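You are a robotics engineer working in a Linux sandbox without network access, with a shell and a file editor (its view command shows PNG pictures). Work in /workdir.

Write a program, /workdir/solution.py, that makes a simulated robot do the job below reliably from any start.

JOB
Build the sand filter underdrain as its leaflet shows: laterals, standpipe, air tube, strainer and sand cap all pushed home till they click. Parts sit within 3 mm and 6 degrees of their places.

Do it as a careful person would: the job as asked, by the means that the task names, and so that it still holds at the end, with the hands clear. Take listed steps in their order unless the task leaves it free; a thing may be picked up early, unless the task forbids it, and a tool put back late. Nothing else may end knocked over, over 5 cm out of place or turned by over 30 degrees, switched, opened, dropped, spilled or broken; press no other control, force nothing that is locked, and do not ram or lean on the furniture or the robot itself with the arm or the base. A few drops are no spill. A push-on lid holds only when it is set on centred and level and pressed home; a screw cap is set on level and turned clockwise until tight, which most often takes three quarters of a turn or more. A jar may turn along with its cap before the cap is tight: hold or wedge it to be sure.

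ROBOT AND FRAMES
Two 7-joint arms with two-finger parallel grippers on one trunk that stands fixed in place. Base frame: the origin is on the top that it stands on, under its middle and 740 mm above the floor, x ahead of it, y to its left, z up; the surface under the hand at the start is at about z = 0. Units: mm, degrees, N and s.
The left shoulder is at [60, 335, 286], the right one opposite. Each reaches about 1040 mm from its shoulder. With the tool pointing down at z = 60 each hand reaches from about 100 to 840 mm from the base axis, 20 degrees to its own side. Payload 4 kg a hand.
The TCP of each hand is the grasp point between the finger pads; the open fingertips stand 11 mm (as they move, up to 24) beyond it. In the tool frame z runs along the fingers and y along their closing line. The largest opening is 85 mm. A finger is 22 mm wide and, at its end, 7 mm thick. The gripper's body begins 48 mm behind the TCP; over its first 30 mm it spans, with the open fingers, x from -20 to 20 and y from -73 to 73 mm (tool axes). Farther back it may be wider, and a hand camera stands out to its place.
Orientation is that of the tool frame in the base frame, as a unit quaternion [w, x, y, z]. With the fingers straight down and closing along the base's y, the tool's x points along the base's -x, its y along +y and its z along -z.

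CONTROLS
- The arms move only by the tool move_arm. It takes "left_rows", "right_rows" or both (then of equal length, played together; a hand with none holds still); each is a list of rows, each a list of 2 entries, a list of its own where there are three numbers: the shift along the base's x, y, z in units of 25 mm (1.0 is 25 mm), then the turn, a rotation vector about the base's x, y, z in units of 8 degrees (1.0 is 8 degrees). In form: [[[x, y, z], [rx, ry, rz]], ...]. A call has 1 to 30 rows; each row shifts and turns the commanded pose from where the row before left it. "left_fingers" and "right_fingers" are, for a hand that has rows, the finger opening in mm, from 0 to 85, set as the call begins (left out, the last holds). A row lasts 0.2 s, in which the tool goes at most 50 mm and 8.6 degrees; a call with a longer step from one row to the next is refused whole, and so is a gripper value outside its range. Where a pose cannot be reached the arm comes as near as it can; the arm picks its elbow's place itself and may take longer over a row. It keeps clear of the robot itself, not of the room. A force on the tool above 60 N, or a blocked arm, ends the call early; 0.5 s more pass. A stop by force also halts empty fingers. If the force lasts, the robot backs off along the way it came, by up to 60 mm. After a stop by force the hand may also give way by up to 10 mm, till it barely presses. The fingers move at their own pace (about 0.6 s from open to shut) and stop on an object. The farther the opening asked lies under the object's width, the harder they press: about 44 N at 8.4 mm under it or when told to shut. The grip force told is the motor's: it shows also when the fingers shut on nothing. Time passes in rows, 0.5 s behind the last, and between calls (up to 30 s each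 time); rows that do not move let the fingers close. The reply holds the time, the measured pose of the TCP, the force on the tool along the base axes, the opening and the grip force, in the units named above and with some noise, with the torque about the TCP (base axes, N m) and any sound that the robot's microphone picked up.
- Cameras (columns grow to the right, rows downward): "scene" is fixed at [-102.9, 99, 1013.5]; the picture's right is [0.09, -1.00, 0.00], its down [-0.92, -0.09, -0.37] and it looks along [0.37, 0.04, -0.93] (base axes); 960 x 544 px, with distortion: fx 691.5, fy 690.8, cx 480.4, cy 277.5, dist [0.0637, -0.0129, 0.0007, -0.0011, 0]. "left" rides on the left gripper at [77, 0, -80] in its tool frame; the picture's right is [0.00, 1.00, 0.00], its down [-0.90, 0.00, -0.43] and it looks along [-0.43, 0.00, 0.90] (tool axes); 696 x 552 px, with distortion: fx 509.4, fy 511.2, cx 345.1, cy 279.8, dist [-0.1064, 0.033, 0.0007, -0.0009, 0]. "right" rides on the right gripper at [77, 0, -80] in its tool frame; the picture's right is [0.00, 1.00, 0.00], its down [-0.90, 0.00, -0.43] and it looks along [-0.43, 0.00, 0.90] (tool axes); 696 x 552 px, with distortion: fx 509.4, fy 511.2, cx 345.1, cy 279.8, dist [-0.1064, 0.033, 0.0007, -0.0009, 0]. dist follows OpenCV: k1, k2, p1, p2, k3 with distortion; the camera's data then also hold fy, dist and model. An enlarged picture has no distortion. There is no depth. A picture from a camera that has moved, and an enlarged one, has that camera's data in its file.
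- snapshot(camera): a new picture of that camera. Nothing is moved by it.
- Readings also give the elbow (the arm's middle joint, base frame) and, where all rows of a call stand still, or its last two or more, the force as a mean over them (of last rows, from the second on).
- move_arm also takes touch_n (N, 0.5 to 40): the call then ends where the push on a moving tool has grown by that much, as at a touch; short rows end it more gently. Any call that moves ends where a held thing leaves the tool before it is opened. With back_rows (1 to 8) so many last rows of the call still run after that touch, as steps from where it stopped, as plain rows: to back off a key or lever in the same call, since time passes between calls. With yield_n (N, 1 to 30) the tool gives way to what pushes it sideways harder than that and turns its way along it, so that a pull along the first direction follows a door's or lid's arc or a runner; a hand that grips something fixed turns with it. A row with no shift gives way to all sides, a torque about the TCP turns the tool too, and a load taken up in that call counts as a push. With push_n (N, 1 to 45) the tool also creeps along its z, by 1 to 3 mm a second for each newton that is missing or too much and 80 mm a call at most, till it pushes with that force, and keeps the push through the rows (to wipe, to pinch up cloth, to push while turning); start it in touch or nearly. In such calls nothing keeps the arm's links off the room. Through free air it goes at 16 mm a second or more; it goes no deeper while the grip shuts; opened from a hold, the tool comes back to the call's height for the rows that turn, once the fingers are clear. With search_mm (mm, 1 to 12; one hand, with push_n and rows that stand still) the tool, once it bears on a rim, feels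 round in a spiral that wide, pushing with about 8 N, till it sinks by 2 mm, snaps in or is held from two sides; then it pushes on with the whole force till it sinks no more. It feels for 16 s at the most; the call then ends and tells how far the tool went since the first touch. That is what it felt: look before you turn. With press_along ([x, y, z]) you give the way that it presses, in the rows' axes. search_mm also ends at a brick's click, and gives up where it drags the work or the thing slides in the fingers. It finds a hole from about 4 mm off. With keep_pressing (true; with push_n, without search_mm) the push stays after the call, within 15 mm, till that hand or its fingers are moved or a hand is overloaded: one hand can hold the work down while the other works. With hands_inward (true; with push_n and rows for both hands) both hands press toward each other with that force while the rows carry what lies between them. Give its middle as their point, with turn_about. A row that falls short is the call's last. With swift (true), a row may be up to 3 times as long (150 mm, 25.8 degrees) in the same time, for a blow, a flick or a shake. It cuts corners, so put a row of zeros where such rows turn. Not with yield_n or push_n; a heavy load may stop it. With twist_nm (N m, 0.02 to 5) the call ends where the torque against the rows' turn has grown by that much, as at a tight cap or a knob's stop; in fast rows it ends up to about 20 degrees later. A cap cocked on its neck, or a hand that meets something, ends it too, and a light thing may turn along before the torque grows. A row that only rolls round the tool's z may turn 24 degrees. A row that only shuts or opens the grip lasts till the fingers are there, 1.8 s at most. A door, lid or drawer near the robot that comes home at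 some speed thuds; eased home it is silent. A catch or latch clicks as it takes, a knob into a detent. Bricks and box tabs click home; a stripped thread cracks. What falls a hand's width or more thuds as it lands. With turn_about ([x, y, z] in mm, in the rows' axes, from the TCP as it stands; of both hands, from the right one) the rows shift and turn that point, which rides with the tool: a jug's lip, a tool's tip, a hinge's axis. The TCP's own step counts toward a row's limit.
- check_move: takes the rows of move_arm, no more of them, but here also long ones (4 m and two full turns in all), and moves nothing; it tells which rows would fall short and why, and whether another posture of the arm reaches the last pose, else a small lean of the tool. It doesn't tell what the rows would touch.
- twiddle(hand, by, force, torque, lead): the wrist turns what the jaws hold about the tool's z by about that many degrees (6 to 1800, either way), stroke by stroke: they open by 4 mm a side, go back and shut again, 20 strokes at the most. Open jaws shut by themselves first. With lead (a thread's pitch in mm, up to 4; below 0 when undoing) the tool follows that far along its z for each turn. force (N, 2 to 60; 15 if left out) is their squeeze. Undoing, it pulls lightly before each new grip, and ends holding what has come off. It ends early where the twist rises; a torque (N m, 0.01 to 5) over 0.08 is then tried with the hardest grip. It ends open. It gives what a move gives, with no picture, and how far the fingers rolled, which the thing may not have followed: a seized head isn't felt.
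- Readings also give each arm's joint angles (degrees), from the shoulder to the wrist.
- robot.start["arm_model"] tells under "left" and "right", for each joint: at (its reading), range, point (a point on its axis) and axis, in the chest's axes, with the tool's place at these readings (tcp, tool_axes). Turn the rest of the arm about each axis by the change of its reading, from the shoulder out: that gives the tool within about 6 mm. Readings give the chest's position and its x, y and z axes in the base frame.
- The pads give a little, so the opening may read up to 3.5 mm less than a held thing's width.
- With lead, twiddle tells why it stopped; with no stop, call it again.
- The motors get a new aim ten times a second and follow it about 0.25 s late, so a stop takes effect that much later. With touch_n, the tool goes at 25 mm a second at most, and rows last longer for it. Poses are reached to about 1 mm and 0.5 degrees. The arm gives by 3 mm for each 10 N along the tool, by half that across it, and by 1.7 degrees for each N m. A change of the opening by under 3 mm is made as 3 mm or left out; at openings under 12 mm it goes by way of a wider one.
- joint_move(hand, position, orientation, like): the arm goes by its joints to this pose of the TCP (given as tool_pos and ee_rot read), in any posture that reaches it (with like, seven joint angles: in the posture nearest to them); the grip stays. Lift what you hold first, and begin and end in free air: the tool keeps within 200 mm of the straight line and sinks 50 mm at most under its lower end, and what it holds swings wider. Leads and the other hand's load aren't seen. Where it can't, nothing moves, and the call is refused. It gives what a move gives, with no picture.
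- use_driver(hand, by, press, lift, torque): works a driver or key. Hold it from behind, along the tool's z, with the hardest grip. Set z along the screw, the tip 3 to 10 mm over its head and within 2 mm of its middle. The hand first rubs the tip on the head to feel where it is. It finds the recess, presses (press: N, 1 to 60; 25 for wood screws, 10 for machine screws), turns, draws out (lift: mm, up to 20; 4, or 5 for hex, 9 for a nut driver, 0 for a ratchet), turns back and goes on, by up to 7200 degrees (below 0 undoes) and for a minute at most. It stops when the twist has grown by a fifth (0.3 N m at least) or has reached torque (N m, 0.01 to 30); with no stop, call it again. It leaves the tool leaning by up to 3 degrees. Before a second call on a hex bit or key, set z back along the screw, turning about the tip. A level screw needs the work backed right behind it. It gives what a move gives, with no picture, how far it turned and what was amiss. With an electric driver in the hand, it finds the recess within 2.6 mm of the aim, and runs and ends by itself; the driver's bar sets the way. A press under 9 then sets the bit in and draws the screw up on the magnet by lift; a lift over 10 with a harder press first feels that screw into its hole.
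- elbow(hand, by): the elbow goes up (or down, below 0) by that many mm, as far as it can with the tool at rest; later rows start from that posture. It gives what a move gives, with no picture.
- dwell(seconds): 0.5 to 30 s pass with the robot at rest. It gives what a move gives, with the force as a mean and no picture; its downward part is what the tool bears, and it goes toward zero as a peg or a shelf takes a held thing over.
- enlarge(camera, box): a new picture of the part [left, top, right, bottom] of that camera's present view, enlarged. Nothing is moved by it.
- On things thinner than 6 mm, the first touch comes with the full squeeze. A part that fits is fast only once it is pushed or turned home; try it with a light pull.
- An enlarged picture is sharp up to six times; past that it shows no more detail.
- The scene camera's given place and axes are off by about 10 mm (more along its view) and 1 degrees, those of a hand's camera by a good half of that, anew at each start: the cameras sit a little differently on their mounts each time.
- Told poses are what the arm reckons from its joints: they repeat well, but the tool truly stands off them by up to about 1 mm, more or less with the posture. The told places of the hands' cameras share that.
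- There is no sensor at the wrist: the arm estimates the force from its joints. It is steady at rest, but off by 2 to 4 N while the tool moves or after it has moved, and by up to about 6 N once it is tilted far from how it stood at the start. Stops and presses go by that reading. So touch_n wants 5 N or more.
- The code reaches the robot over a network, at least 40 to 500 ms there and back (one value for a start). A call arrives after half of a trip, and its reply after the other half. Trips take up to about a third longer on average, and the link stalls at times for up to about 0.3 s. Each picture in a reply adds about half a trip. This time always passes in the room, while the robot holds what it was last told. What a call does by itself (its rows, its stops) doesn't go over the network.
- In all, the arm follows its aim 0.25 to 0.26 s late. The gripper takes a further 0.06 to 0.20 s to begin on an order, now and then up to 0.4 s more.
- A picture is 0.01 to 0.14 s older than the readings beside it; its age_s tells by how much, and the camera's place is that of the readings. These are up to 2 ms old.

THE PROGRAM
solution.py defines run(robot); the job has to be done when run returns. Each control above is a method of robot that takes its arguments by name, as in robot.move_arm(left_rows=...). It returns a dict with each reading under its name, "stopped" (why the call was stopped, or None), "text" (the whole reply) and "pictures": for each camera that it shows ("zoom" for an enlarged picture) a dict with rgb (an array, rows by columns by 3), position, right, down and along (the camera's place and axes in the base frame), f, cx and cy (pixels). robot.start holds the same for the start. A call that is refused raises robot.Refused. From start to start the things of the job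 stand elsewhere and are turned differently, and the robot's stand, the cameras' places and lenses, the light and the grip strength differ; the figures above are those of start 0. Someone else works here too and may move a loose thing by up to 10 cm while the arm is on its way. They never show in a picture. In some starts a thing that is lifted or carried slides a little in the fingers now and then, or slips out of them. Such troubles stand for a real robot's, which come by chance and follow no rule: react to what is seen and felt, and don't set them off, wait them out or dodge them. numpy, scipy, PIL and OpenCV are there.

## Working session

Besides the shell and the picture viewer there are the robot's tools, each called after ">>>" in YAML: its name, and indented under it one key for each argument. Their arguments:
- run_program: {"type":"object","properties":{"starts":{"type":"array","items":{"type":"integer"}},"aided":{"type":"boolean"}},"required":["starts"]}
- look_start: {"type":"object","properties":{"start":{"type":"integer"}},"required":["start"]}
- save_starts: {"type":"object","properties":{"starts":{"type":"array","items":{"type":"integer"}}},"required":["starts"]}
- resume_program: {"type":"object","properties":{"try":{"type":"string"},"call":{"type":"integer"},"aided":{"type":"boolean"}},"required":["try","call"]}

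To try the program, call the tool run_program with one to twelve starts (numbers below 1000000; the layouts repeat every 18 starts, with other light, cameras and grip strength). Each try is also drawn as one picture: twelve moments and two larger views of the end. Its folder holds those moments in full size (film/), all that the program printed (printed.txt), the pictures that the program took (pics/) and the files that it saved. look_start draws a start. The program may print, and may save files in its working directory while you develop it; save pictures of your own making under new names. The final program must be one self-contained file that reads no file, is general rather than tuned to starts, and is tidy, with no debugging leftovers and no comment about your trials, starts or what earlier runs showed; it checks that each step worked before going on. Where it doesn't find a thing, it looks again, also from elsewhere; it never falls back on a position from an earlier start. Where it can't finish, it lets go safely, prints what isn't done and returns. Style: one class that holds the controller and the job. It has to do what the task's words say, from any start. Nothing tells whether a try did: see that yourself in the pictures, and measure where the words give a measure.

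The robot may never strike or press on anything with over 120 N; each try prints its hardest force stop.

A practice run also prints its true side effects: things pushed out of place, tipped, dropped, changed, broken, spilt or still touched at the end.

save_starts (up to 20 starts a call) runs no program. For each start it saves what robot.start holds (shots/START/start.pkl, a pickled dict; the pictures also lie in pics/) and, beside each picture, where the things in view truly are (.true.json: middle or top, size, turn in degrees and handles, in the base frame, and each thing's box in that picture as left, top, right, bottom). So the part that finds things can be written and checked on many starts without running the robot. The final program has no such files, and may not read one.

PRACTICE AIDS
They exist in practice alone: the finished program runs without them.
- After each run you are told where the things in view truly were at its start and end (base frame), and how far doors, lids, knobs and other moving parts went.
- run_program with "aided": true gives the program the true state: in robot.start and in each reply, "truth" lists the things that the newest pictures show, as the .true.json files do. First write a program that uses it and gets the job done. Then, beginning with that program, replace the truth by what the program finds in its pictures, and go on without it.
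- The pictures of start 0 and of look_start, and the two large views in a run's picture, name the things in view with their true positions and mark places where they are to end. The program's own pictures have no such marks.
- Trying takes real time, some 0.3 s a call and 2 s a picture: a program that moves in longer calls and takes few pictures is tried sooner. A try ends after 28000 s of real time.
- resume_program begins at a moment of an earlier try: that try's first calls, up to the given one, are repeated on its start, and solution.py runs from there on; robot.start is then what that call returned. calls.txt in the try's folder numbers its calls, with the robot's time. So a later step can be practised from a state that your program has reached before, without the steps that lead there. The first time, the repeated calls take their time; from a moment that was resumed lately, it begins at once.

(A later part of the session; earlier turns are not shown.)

```bash
cd /workdir; ls; ls src dev; cat dev/build.sh; cat src/00_head.py src/10_models.py src/20_class.py
```

```text
dev
pics
runs
shots
solution.py
src
start0
dev:
__pycache__
base.py
build.sh
cal.pkl
corr0.npy
dims.py
fake.py
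found.pkl
kin.py
main.py
meas.py
meas2.py
meas3.py
mont.py
offl.py
t1.py
t2.py
t3.py
t4.py
t5.py
vis.py

src:
00_head.py
10_models.py
20_class.py
30_arm.py
40_sight.py
45_find.py
#!/bin/bash
cd /workdir; cat src/[0-9]*.py > dev/main.py; python3 -c "import sys; sys.path.insert(0,'dev'); import main" && wc -l dev/main.py
"""Builds the sand filter underdrain in the order of its leaflet.

The parts are found with the hand cameras, by colour and by fitting their outlines to the
pictures. Grips and arm paths are chosen against a model of the table. Each part is measured
in the hand over its seat, slid in gently and then pushed till it clicks.
Lengths are in mm, angles in degrees, forces in N; a pose is a 4 x 4 matrix.
"""
from types import SimpleNamespace as Record

import cv2
import numpy as np
from numpy.linalg import inv, norm
from scipy.ndimage import gaussian_filter1d
from scipy.optimize import least_squares
from scipy.sparse.csgraph import dijkstra
from scipy.spatial.distance import cdist
from scipy.spatial.transform import Rotation

X, Y, Z = np.eye(3)
OTHER = {"left": "right", "right": "left"}


def turn(axis, degrees):
    return Rotation.from_rotvec(np.multiply.outer(np.radians(degrees), axis)).as_matrix()


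def frame(position=(0, 0, 0), rotation=np.eye(3)):
    position, rotation = np.asarray(position, float), np.asarray(rotation, float)
    pose = np.zeros(np.broadcast_shapes(position.shape[:-1], rotation.shape[:-2]) + (4, 4))
    pose[..., :3, :3], pose[..., :3, 3], pose[..., 3, 3] = rotation, position, 1
    return pose


def spin(axis, degrees):
    return frame(rotation=turn(axis, degrees))


def moved(pose, points):
    return points @ pose[..., :3, :3].swapaxes(-1, -2) + pose[..., None, :3, 3]


def unit(vectors):
    return vectors / np.maximum(norm(vectors, axis=-1, keepdims=True), 1e-9)


def screw(step):
    """The pose for a step of three shifts and a rotation vector."""
    return frame(step[..., :3], Rotation.from_rotvec(step[..., 3:], degrees=True).as_matrix())


def block(xs, ys, zs, pose=np.eye(4)):
    """A solid is its pose and (half sizes in x, y and z, corner radius, bore radius)."""
    spans = np.array([xs, ys, zs], float)
    return pose @ frame(spans.mean(1)), (*np.ptp(spans, axis=1) / 2, 0, 0)


def barrel(radius, low, high, bore=0, pose=np.eye(4)):
    return pose @ frame((0, 0, (low + high) / 2)), (radius, radius, (high - low) / 2, radius, bore)


def distance(solids, points, limit):
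    """Signed distance from each point to the nearest solid, up to a limit."""
    flat = points.reshape(-1, 3)
    best = np.broadcast_to(limit, points.shape[:-1]).astype(float).ravel()
    columns = flat.T.copy()
    for pose, (a, b, h, corner, bore) in solids:
        extent = np.abs(pose[:3, :3]) @ (a, b, h)
        near = np.flatnonzero(np.abs(columns[2] - pose[2, 3]) < extent[2] + best.clip(0))
        for k in (1, 0):
            near = near[np.abs(columns[k, near] - pose[k, 3]) < extent[k] + best[near].clip(0)]
        if len(near):
            x, y, z = np.abs((flat[near] - pose[:3, 3]) @ pose[:3, :3]).T
            u, v = x - a + corner, y - b + corner
            side = np.hypot(u.clip(0), v.clip(0)) + np.maximum(u, v).clip(None, 0) - corner
            if bore:
                side = np.maximum(side, bore - np.hypot(x, y))
            end = z - h
            gap = np.hypot(side.clip(0), end.clip(0)) + np.maximum(side, end).clip(None, 0)
            best[near] = np.minimum(best[near], gap)
    return best.reshape(points.shape[:-1])


def finger_reach(width):
    """How far the fingertips stand beyond the TCP at this opening."""
    return min(24.0, np.sqrt(57.15 ** 2 - (width / 2 - 4.9) ** 2) - 32)


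def hand_balls(width, play=0):
    """The gripper as rows of (x, y, z, radius), from that opening to one wider by play."""
    tip, y = finger_reach(width), (width + play) / 2
    finger = [(x, y + 3.5, tip - z, 4) for x in (-8, 0, 8) for z in (3.2, 11, 20, 30)]
    finger += [(x, y + 9, tip - z, 5) for x in (-4, 4) for z in (11, 22, 33)]
    finger += [(x, y + out, tip - 49, 11) for x in (-8, 8) for out in (5, 19)]
    finger += [(0, (y + 80) / 2, -58, 14), (0, 54, -80, 17)]
    finger += [(x, 11, -60, 13) for x in (-9, 9)] + [(0, 22, -84, 25)]
    body = [(0, 0, z, 46) for z in (-125, -160, -195)]
    body += [(-42, 0, -102, 28), (82, 0, -101, 25), (52, 0, -116, 22)]
    body += [(58, side, -155, 31) for side in (-26, 26)]
    return np.array(finger + [(x, -y, z, r) for x, y, z, r in finger] + body, float)


WRIST_TORQUE = 9000     # N mm that a wrist joint bears
UPPER_ARM_BALLS = 8
ARMS_APART = 15         # extra room between the two arms
FREE_AIR = 25           # room kept on the way from one place to another
STRIDE = np.array([25, 25, 30, 30, 35, 30, 60])
REST = {"left": (380, 640, 400), "right": (440, -480, 400)}
TUBE_OFFSET = 36        # from the standpipe's axis to the air tube's
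BOARD_TOP = 9
FAINT_EDGE = 0.014      # relative change of brightness per step at an edge that barely shows
AT_TUBE = frame((-TUBE_OFFSET, 0, 0))

MIDDLE = (310, 85, BOARD_TOP)    # about where work lies in front of the robot
CELL = 2
CHART = np.moveaxis(np.mgrid[-60:620:CELL, -420:620:CELL, 25:26], 0, -1)[:, :, 0].astype(float)
CORNERS = np.array([(x, y, z) for x in (-1, 1) for y in (-1, 1) for z in (-1, 1)])
WHITE = [(-0.2, -0.06), (0.09, 0.25), (-0.25, 2)]

# The table and the robot's own stand, in the base frame.
STAND = [
    block((-900, 1500), (-1500, 1500), (-200, 0)),
    barrel(52, 0, 55), barrel(28, 50, 120), block((-115, 80), (-30, 30), (92, 120)),
    barrel(24, 0, 235, pose=frame((5, 0, 113), turn(Y, -12.4))),
    barrel(28, 0, 700, pose=frame((-45, 0, 340), turn(Y, -4.8))),
    *[barrel(58, 0, 300, pose=frame((60, y, 0))) for y in (-332, 332)],
]

# What stands round the board, in its frame: leaflets behind it, clothes and a rack beside it.
SURROUNDINGS = [
    block((0, 500), (-320, 550), (0, 335), frame((180, 0, -BOARD_TOP), turn(Y, 36))),
    block((0, 500), (-730, -322), (0, 310), frame((73, 0, -BOARD_TOP), turn(Y, 36))),
    block((-200, 80), (-640, -335), (-BOARD_TOP, 14)),
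    block((-200, 180), (325, 720), (-BOARD_TOP, 14)),
    block((-450, -100), (-900, -600), (-BOARD_TOP, 250)),
]


def loop(corners):
    """The straight edges of a closed figure."""
    return [(a, b) for a, b in zip(corners, np.roll(corners, -1, axis=0))]


def hub_lines():
    corners = turn(Z, np.arange(0, 360, 60)) @ (50.6 * X)
    mouth = turn(X, np.arange(0, 360, 30)) @ (MOUTH * Y) + (44, 0, 30)
    lines = loop(corners + HEX_LOW * Z) + loop(corners + HEX_TOP * Z)
    return lines + [edge for a in range(30, 390, 60) for edge in loop(mouth @ turn(Z, -a))]


HEX_LOW, HEX_TOP, MOUTH = 12, 46.8, 8.8


def describe(length, radius, colour, solids, turned=(), lines=(), stripes=(), rests=(0,), twins=(0,),
         raised=0):
    """A kind of part. Its origin is at the end that goes on first; z points to its other end.

    colour: ranges of log red/green, log blue/green and log green, against the board's wood.
    turned: round bodies as (place along x, corners of the section as radius and height).
    lines: straight edges. stripes: (radius, height) of the edges of marks round it.
    rests: the tilts in which it can rest. twins: turns in which it looks much the same.
    raised: how far above the table it may lie.
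    """
    return Record(**locals())


KINDS = {
    "board": describe(
        0, 350, [(-0.07, 0.12), (-0.16, 0.08), (-0.8, 2)], raised=BOARD_TOP,
        lines=loop(np.array([(165, 310, 0), (-165, 310, 0), (-165, -310, 0), (165, -310, 0)])),
        solids=[block((-165, 165), (-310, 310), (-BOARD_TOP, 0)),
                barrel(47, 0, 10, 43, frame((-20, 0, 0))),
                *[block((-146, 150), (y - 4.5, y + 4.5), (0, 18)) for y in (207.5, 292)],
                *[block((x - 5, x + 5), (-307, -257), (0, 18)) for x in (-102, 62)],
                *[block((140, 158), (y - 4, y + 4), (0, 18)) for y in (-255, -97)]]),
    "hub": describe(
        70, 51, [(-0.25, -0.07), (0.15, 0.4), (-2, -0.48)], twins=range(0, 360, 60),
        lines=hub_lines(),
        turned=[(0, [(21.4, 47), (21.4, 70), (17.9, 70), (16.4, 68.5), (16.4, 47)]),
                (-TUBE_OFFSET, [(8, 47), (8, 63), (5.5, 63), (4.2, 61.7), (4.2, 47)])],
        solids=[*[block((-25.4, 25.4), (-44, 44), (12, 47), spin(Z, a)) for a in (0, 60, 120)],
                barrel(42, 0, 20), barrel(21.4, 40, 70, 16.4), barrel(8, 40, 63, 4.2, AT_TUBE)]),
    "lateral": describe(
        124, 14, WHITE, rests=[90], twins=[0, 180], raised=4,
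        turned=[(0, [(0, 0), (6.7, 0), (8, 1.3), (8, 14), (14, 14), (14, 20), (12.5, 20),
                     (12.5, 120), (9.5, 124), (0, 124)])],
        solids=[barrel(8, 0, 20), barrel(14, 14, 20), barrel(12.5, 14, 124)]),
    "standpipe": describe(
        240, 18, [(-0.24, -0.07), (0.19, 0.38), (-0.7, 0.15)], rests=[90], twins=[0, 180], raised=4,
        turned=[(0, [(13.5, 0), (14.6, 0), (16, 1.4), (16, 150), (19.5, 150), (19.5, 154),
                     (16, 154), (16, 238.6), (14.6, 240), (13.5, 240)])],
        solids=[barrel(16, 0, 240, 13.5), barrel(19.5, 150, 154)]),
    "air tube": describe(
        232, 5, [(-2, -0.28), (0.42, 2), (-1, 1)], rests=[90], raised=12,
        turned=[(0, [(0, 0), (3.1, 0), (4, 1.2), (4, 230.8), (3.1, 232), (0, 232)])],
        solids=[barrel(4, 0, 232)]),
    "brace": describe(
        12, 20.5, [(-0.18, 0.2), (-2, -0.28), (-1.5, 1)],
        turned=[(0, [(17.8, 0), (20.5, 0), (20.5, 12), (17.8, 12), (16.6, 10.8), (16.6, 1.2)]),
                (-TUBE_OFFSET, [(6.1, 0), (8.5, 0), (8.5, 12), (6.1, 12), (4.6, 10.5), (4.6, 1.5)])],
        solids=[barrel(20.5, 0, 12, 16.6), barrel(8.5, 0, 12, 4.6, AT_TUBE),
                block((-30, -18), (-4, 4), (1, 11))]),
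    "basket": describe(
        50, 26.5, WHITE, rests=[0, 90, 180], twins=range(0, 360, 45),
        turned=[(0, [(18.3, 0), (21, 0), (21, 6), (26.5, 16), (26.5, 49), (25.5, 50), (16.8, 50),
                     (16.8, 1.5)])],
        solids=[barrel(21, 0, 50, 16.8), barrel(26.5, 13, 50, 16.8)]),
    "strainer": describe(
        26, 8, WHITE, rests=[90, 0, 180], twins=[0, 180],
        stripes=[(8, z + edge) for z in (12.5, 15.5, 18.5, 21.5) for edge in (-0.25, 0.25)],
        turned=[(0, [(4.2, 12), (4.2, 1.2), (5.6, 0), (8, 0), (8, 24.5), (6.4, 26), (0, 26), (0, 12)])],
        solids=[barrel(8, 0, 26, 4.2), barrel(8, 12, 26)]),
    "cap": describe(
        18, 20, [(0.24, 2), (0.04, 2), (-2, 1)], rests=[0, 180, 90], twins=[0, 180],
        turned=[(0, [(16.3, 14), (16.3, 1.3), (17.6, 0), (20, 0), (20, 16.5), (18.5, 18), (0, 18),
                     (0, 14)])],
        solids=[barrel(20, 0, 18, 16.3), barrel(20, 14, 18)]),
}

Trouble = RuntimeError


class Builder:
    """The controller and the job."""

    def __init__(self, robot):
        self.robot, self.now = robot, robot.start
        self.random = np.random.default_rng(0)
        self.clicked = False
        self.arms = {}
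        for hand in OTHER:
            self.read_arm(hand)
        self.room = STAND + [block((80, 900), (-900, 900), (0, 200))]
        self.things = [Record(kind=kind, pose=None, grip=None, seat=None) for kind in (
            "board", "hub", *["lateral"] * 6, "standpipe", "air tube", "brace", "basket",
            "strainer", "cap")]
        self.board, self.hub = self.things[:2]
```

```bash
cd /workdir; cat src/30_arm.py
```

```text
    # ------------------------------------------------------------------ kinematics

    def read_arm(self, hand):
        """The joint axes of an arm with all its joints at zero."""
        model, chest = self.now["arm_model"][hand], np.array(self.now["chest position"])
        axes = Rotation.from_matrix(np.array(model["tool_axes"]).T).as_matrix()
        arm = self.arms[hand] = Record(
            axes=unit(np.array(model["axis"])), points=model["point"] + chest,
            tool=frame(model["tcp"] + chest, axes), limit=np.array(model["range"], float).T)
        arm.tool, arm.points, arm.axes = (
            v[0] for v in self.forward(hand, -np.array([model["at"]])))
        arm.shoulder = np.append(arm.points[0, :2], arm.points[1, 2])
        arm.lengths = np.diff([*arm.points[[1, 3, 5], 2], arm.tool[2, 3]])
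        picture = self.now["pictures"][hand]
        arm.mount = inv(self.tool(hand)) @ self.camera_pose(picture)
        arm.correction, arm.load = np.eye(4), None

    def joints(self, hand):
        return np.array(self.now[hand + "_joint angles"], float)

    def tool(self, hand):
        rotation = Rotation.from_quat(np.roll(self.now[hand + "_ee_rot"], -1))
        return frame(self.now[hand + "_tool_pos"], rotation.as_matrix())

    def forward(self, hand, postures):
        """Tool poses, points on the joint axes and those axes, for rows of joint angles."""
        arm = self.arms[hand]
        pose = np.tile(np.eye(4), (len(postures), 1, 1))
        points, axes = [], []
        for axis, point, angles in zip(arm.axes, arm.points, postures.T):
            axes.append(pose[:, :3, :3] @ axis)
            points.append(pose[:, :3, :3] @ point + pose[:, :3, 3])
            rotation = turn(axis, angles)
            pose = pose @ frame(point - rotation @ point, rotation)
        return pose @ arm.tool, np.stack(points, 1), np.stack(axes, 1)

    def follow(self, hand, postures, goals):
        """The nearest postures that reach the goals, and which of them are sound."""
        for _ in range(5):
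            pose, points, axes = self.forward(hand, postures)
            twist = Rotation.from_matrix(goals[:, :3, :3] @ pose[:, :3, :3].swapaxes(1, 2))
            miss = np.c_[(goals - pose)[:, :3, 3] / 300, twist.as_rotvec()]
            rates = np.concatenate([np.cross(axes, pose[:, None, :3, 3] - points) / 300, axes], 2)
            square = rates.swapaxes(1, 2) @ rates + 1e-4 * np.eye(6)
            step = (rates @ np.linalg.solve(square, miss[..., None]))[..., 0]
            step /= np.maximum(1, np.abs(step).max(1, keepdims=True) / 0.4)
            postures = postures + np.degrees(step)
        low, high = self.arms[hand].limit
        inside = ((postures > low + 5) & (postures < high - 5)).all(1)
        return postures, inside & (norm(miss, axis=1) < 0.003)

    def postures(self, hand, goals):
        """Postures for each goal, over the elbow's places: (the goals' indices, postures)."""
        arm = self.arms[hand]
        upper, fore, wrist = arm.lengths
        index, swivel, shoulder_side, wrist_side = (v.ravel() for v in np.meshgrid(
            np.arange(len(goals)), np.radians([-70, -45, -20, 0, 20, 45, 70]), [1, -1], [1, -1]))
        goals = goals[index]
        span = goals[:, :3, 3] - wrist * goals[:, :3, 2] - arm.shoulder
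        length, ahead = norm(span, axis=1, keepdims=True), unit(span)
        along = (upper ** 2 - fore ** 2 + length ** 2) / (2 * length)
        aside = unit(np.cross(Z, ahead))
        out = np.cos(swivel)[:, None] * np.cross(ahead, aside) + np.sin(swivel)[:, None] * aside
        elbow = along * ahead + np.sqrt((upper ** 2 - along ** 2).clip(1)) * out
        angles, rotation = [], np.tile(np.eye(3), (len(goals), 1, 1))
        for link, side in ((elbow, shoulder_side), (span - elbow, 1), (goals[:, :3, 2], wrist_side)):
            x, y, z = np.einsum("nji,nj->in", rotation, link)
            angles += list(np.degrees([np.arctan2(side * y, side * x),
                                       side * np.arctan2(np.hypot(x, y), z)]))
            rotation = rotation @ turn(Z, angles[-2]) @ turn(Y, angles[-1])
        rest = rotation.swapaxes(1, 2) @ goals[:, :3, :3] @ arm.tool[:3, :3].T
        angles.append(np.degrees(np.arctan2(rest[:, 1, 0], rest[:, 0, 0])))
        guess = np.array(angles).T * np.sign(arm.axes[:, 1] + arm.axes[:, 2])
        keep = ((guess > arm.limit[0]) & (guess < arm.limit[1])).all(1)
        if not keep.any():
            return index[keep], guess[keep]
        found, sound = self.follow(hand, guess[keep], goals[keep])
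        return index[keep][sound], found[sound]

    def strength(self, hand, postures, direction):
        """The push along a direction that the wrist joints can bear."""
        pose, points, axes = self.forward(hand, postures)
        levers = np.cross(axes, pose[:, None, :3, 3] - points)[:, 4:] @ direction
        return WRIST_TORQUE / np.abs(levers).max(1).clip(1)

    def awkwardness(self, hand, postures):
        """A cost for nearness to joint limits and to singular postures."""
        low, high = self.arms[hand].limit
        limits = np.exp(-np.minimum(postures - low, high - postures) / 8).sum(-1)
        straight = np.exp(-(postures[..., [1, 3, 5]] / (10, 30, 15)) ** 2).sum(-1)
        flipped = (postures[..., [1, 5]] < 0).sum(-1)
        return 60 * limits + 30 * straight + 30 * flipped + 0.25 * np.abs(postures[..., 2])

    # ------------------------------------------------------------------ clearance

    def solids(self, without=()):
        """The room and all that stands in it."""
        found = list(self.room)
        for thing in self.things:
            if thing.pose is not None and not any(thing is t for t in without):
                found += self.solids_of(thing.kind, thing.pose)
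        return found

    @staticmethod
    def solids_of(kind, pose):
        return [(pose @ local, size) for local, size in KINDS[kind].solids]

    @staticmethod
    def part_balls(kind, pose):
        shape = KINDS[kind]
        count = int(np.ceil(shape.length / max(shape.radius, 10)))
        centres = np.outer((np.arange(count) + 0.5) * shape.length / count, Z)
        balls = np.c_[centres, np.full(count, shape.radius)]
        if kind == "brace":
            balls = np.r_[balls, [(-TUBE_OFFSET, 0, 6, 9)]]
        return np.c_[moved(pose, balls[:, :3]), balls[:, 3]]

    def carried_balls(self, hand):
        """The gripper as it is now, with what it holds, in the tool's frame."""
        balls, load = hand_balls(self.now[hand + "_width"]), self.arms[hand].load
        return balls if load is None else np.r_[balls, self.part_balls(load.kind, load.grip)]

    def arm_balls(self, hand, postures, carried):
        """Centres and radii of balls along the upper arm, the forearm, the wrist and the hand."""
        pose, points, _ = self.forward(hand, postures)
        shoulder = np.broadcast_to(self.arms[hand].shoulder, points[:, 3].shape)
        flange = pose[:, :3, 3] - 225 * pose[:, :3, 2]
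        chain = [shoulder, points[:, 3], points[:, 5], flange]
        links = [np.linspace(a, b, n + 1, axis=1)[:, 1:]
                 for a, b, n in zip(chain, chain[1:], (UPPER_ARM_BALLS, 7, 2))]
        centres = np.concatenate(links + [moved(pose, carried[:, :3])], 1)
        return centres, np.r_[[58] * UPPER_ARM_BALLS, [56] * 7, [48] * 2, carried[:, 3]]

    def gaps(self, hand, postures, carried, solids, other=None):
        """For each posture, the free space round each ball; other is the other arm's posture."""
        centres, radii = self.arm_balls(hand, postures, carried)
        gaps = distance(solids, centres, radii + 40) - radii
        other = self.joints(OTHER[hand]) if other is None else other
        others, sizes = self.arm_balls(OTHER[hand], other[None], self.carried_balls(OTHER[hand]))
        big = radii > 10
        apart = cdist(centres[:, big].reshape(-1, 3), others[0, sizes > 10]) - sizes[sizes > 10]
        apart = apart.min(1).reshape(len(postures), -1) - radii[big] - ARMS_APART
        gaps[:, big] = np.minimum(gaps[:, big], apart)
        beyond = slice(UPPER_ARM_BALLS + 7, None)
        shoulder = self.arms[hand].shoulder
        upper = unit(centres[:, :1] - shoulder)
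        offset = centres[:, beyond] - shoulder
        along = (offset * upper).sum(2, keepdims=True).clip(0, self.arms[hand].lengths[0])
        own = norm(offset - along * upper, axis=2) - radii[beyond] - 60
        gaps[:, beyond] = np.minimum(gaps[:, beyond], own)
        gaps[:, :3] = 40
        return gaps

    def stations(self, hand, paths, carried, solids, other=None):
        """Ways to take the tool along short paths of poses, from a posture at the first pose.

        Gives the indices of the paths that can be followed, the postures and their costs.
        """
        index, room = np.arange(len(paths)), np.zeros(len(paths))
        for k in range(paths.shape[1]):
            gaps = distance(solids, moved(paths[index, k], carried[:, :3]), carried[:, 3] + 20)
            gaps -= carried[:, 3]
            room[index] += 8 * np.exp(-gaps.clip(0) / 4).sum(1) / paths.shape[1]
            index = index[gaps.min(1, initial=1) > 0.5]
        nothing = index[:0], np.zeros((0, paths.shape[1], 7)), np.zeros(0)
        if not len(index):
            return nothing
        chosen, first = self.postures(hand, paths[index, 0])
        index, track = index[chosen], first[:, None]
        cost = room[index]
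        for k in range(paths.shape[1]):
            if not len(index):
                return nothing
            posture, sound = self.follow(hand, track[:, -1], paths[index, k])
            gap = self.gaps(hand, posture, carried[carried[:, 3] > 20], solids, other).min(1)
            swing = np.abs(posture - track[:, -1]).max(1)
            cost = cost + 0.3 * swing + (self.awkwardness(hand, posture)
                                         + 60 * np.exp(-gap.clip(0) / 12)) / paths.shape[1]
            keep = sound & (gap > 3) & (swing < 45)
            index, cost = index[keep], cost[keep]
            track = np.concatenate([track, posture[:, None]], 1)[keep]
        return index, track[:, 1:], cost

    @staticmethod
    def effort(starts, goals):
        """The cost of going by the joints from each start to each goal."""
        weights = np.array([1, 1, 0.8, 0.8, 0.6, 0.8, 0.4])
        return 0.35 * cdist(np.atleast_2d(starts) * weights, np.atleast_2d(goals) * weights)

    def route(self, hand, goal):
        """Postures that lead to the goal through free air, from a lazily checked road map."""
        solids, carried = self.solids(), self.carried_balls(hand)
        ends = np.array([self.joints(hand), goal])
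        at_ends = self.gaps(hand, ends, carried, solids).min(1)

        def free(postures):
            needed = (at_ends - 2 + 0.7 * cdist(postures, ends)).min(1).clip(None, FREE_AIR)
            return self.gaps(hand, postures, carried, solids).min(1) > needed

        def passable(a, b):
            return free(np.linspace(a, b, int(np.abs(a - b).max() / 2) + 2)).all()

        if passable(*ends):
            return [goal]
        low, high = self.arms[hand].limit
        for spread in (15, 35, 70):
            anchors = np.r_[ends, ends, ends]
            raised = frame(np.outer([50, 50, 120, 120, 220, 220], Z)) @ self.forward(hand, anchors)[0]
            anchors = np.r_[ends, self.follow(hand, anchors, raised)[0]]
            first, second = anchors[self.random.integers(len(anchors), size=(2, 250))]
            mixed = first + self.random.random((250, 1)) * (second - first)
            mixed += self.random.normal(size=(250, 7)) * spread * self.random.random((250, 1))
            nodes = np.r_[anchors[2:], mixed].clip(low + 8, high - 8)
            nodes = np.r_[ends, nodes[free(nodes)][:90]]
            lengths, checked = self.effort(nodes, nodes) + 4, set()
            for _ in range(250):
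                before = dijkstra(lengths, indices=1, return_predecessors=True)[1]
                if before[0] < 0:
                    break
                path = [0]
                while path[-1] != 1:
                    path.append(before[path[-1]])
                for a, b in zip(path, path[1:]):
                    if (a, b) not in checked and not passable(nodes[a], nodes[b]):
                        lengths[a, b] = lengths[b, a] = 0
                        lengths[[a, b]] *= 1.03
                        break
                    checked.add((a, b))
                else:
                    return list(nodes[path[1:]])
        raise Trouble(f"the {hand} arm finds no free way")

    # ------------------------------------------------------------------ motion

    def command(self, control, **arguments):
        """Calls a control and keeps its readings; gives the reason for a stop, if any."""
        self.now = getattr(self.robot, control)(**arguments)
        self.clicked = self.clicked or "snap" in str(self.now.get("heard"))
        return self.now["stopped"]

    def rows(self, hand, rows, fingers=None, **options):
        if fingers is not None:
            options[hand + "_fingers"] = float(np.clip(fingers, 0, 85))
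        rows = (np.reshape(rows, (-1, 2, 3)) / [[25], [8]]).tolist()
        return self.command("move_arm", **{hand + "_rows": rows}, **options)

    def set_fingers(self, hand, width):
        self.rows(hand, np.zeros(6), fingers=width)

    def slide(self, hand, goal, pace=25, **options):
        """Takes the tool straight to a pose, by at most pace mm a row."""
        pose = self.tool(hand)
        twist = Rotation.from_matrix(goal[:3, :3] @ pose[:3, :3].T).as_rotvec(degrees=True)
        step = np.r_[(goal - pose)[:3, 3], twist]
        count = min(30, int(max(norm(step[:3]) / pace, norm(twist) / 5)) + 1)
        return self.rows(hand, [step / count] * count, **options)

    def stride(self, hand, posture, splits=2):
        """One short move by the joints; a refused one is split up, and at last done straight."""
        start, pose = self.joints(hand), self.forward(hand, posture[None])[0][0]
        quaternion = np.roll(Rotation.from_matrix(pose[:3, :3]).as_quat(), 1)
        try:
            stopped = self.command("joint_move", hand=hand, position=pose[:3, 3].tolist(),
                                   orientation=quaternion.tolist(), like=posture.tolist())
        except self.robot.Refused:
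            if splits:
                self.stride(hand, (start + posture) / 2, splits - 1)
                return self.stride(hand, posture, splits - 1)
            stopped = self.slide(hand, pose)
        if stopped:
            raise Trouble(f"the {hand} arm was stopped on its way: {stopped}")

    def travel(self, hand, goal):
        """Takes the arm to a posture, in strides short enough to stay on the planned way."""
        for _ in range(4):
            if np.abs(goal - self.joints(hand)).max() < 1:
                return
            for corner in self.route(hand, goal):
                start = self.joints(hand)
                count = int((np.abs(corner - start) / STRIDE).max()) + 1
                for posture in np.linspace(start, corner, count + 1)[1:]:
                    self.stride(hand, posture)
                    astray = np.abs(posture - self.joints(hand)).max() > 20
                    if astray:
                        break
                if astray:
                    break
            else:
                return
        raise Trouble(f"the {hand} arm does not follow its way")

    def rest_posture(self, hand):
        """Where the arm waits, beside the board and above all that stands there."""
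        goals = frame(REST[hand], turn(Z, np.arange(0, 360, 30)) @ turn(Y, 180))
        postures = self.postures(hand, goals)[1]
        cost = self.effort(self.joints(hand), postures)[0] + self.awkwardness(hand, postures)
        return postures[np.argmin(cost + 0.5 * np.abs(postures[:, [2, 4, 6]]).sum(1))]

    def rest(self, hand):
        if norm(self.tool(hand)[:3, 3] - REST[hand]) > 20:
            self.travel(hand, self.rest_posture(hand))

    def aim_camera(self, hand, target, reach, headings, slants):
        """Points a hand's camera at a target from that far away, if it can.

        The headings are those of the picture's top; slants are tilts of the view about x and y.
        """
        views = np.array([turn(X, a) @ turn(Y, b) @ turn(Z, heading - 90) @ turn(X, 180)
                          for heading in headings for a, b in slants])
        cameras = frame(target - reach * views[:, :, 2], views)
        solids = self.solids()
        index, track, cost = self.stations(hand, (cameras @ inv(self.arms[hand].mount))[:, None],
                                           self.carried_balls(hand) + (0, 0, 0, 15), solids)
        if not len(index):
            return False
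        slant = np.tile(norm(np.subtract(slants, slants[0]), axis=1), len(headings))
        cost += self.effort(self.joints(hand), track[:, 0])[0] + 2 * slant[index]
        self.travel(hand, track[np.argmin(cost), 0])
        return True
```

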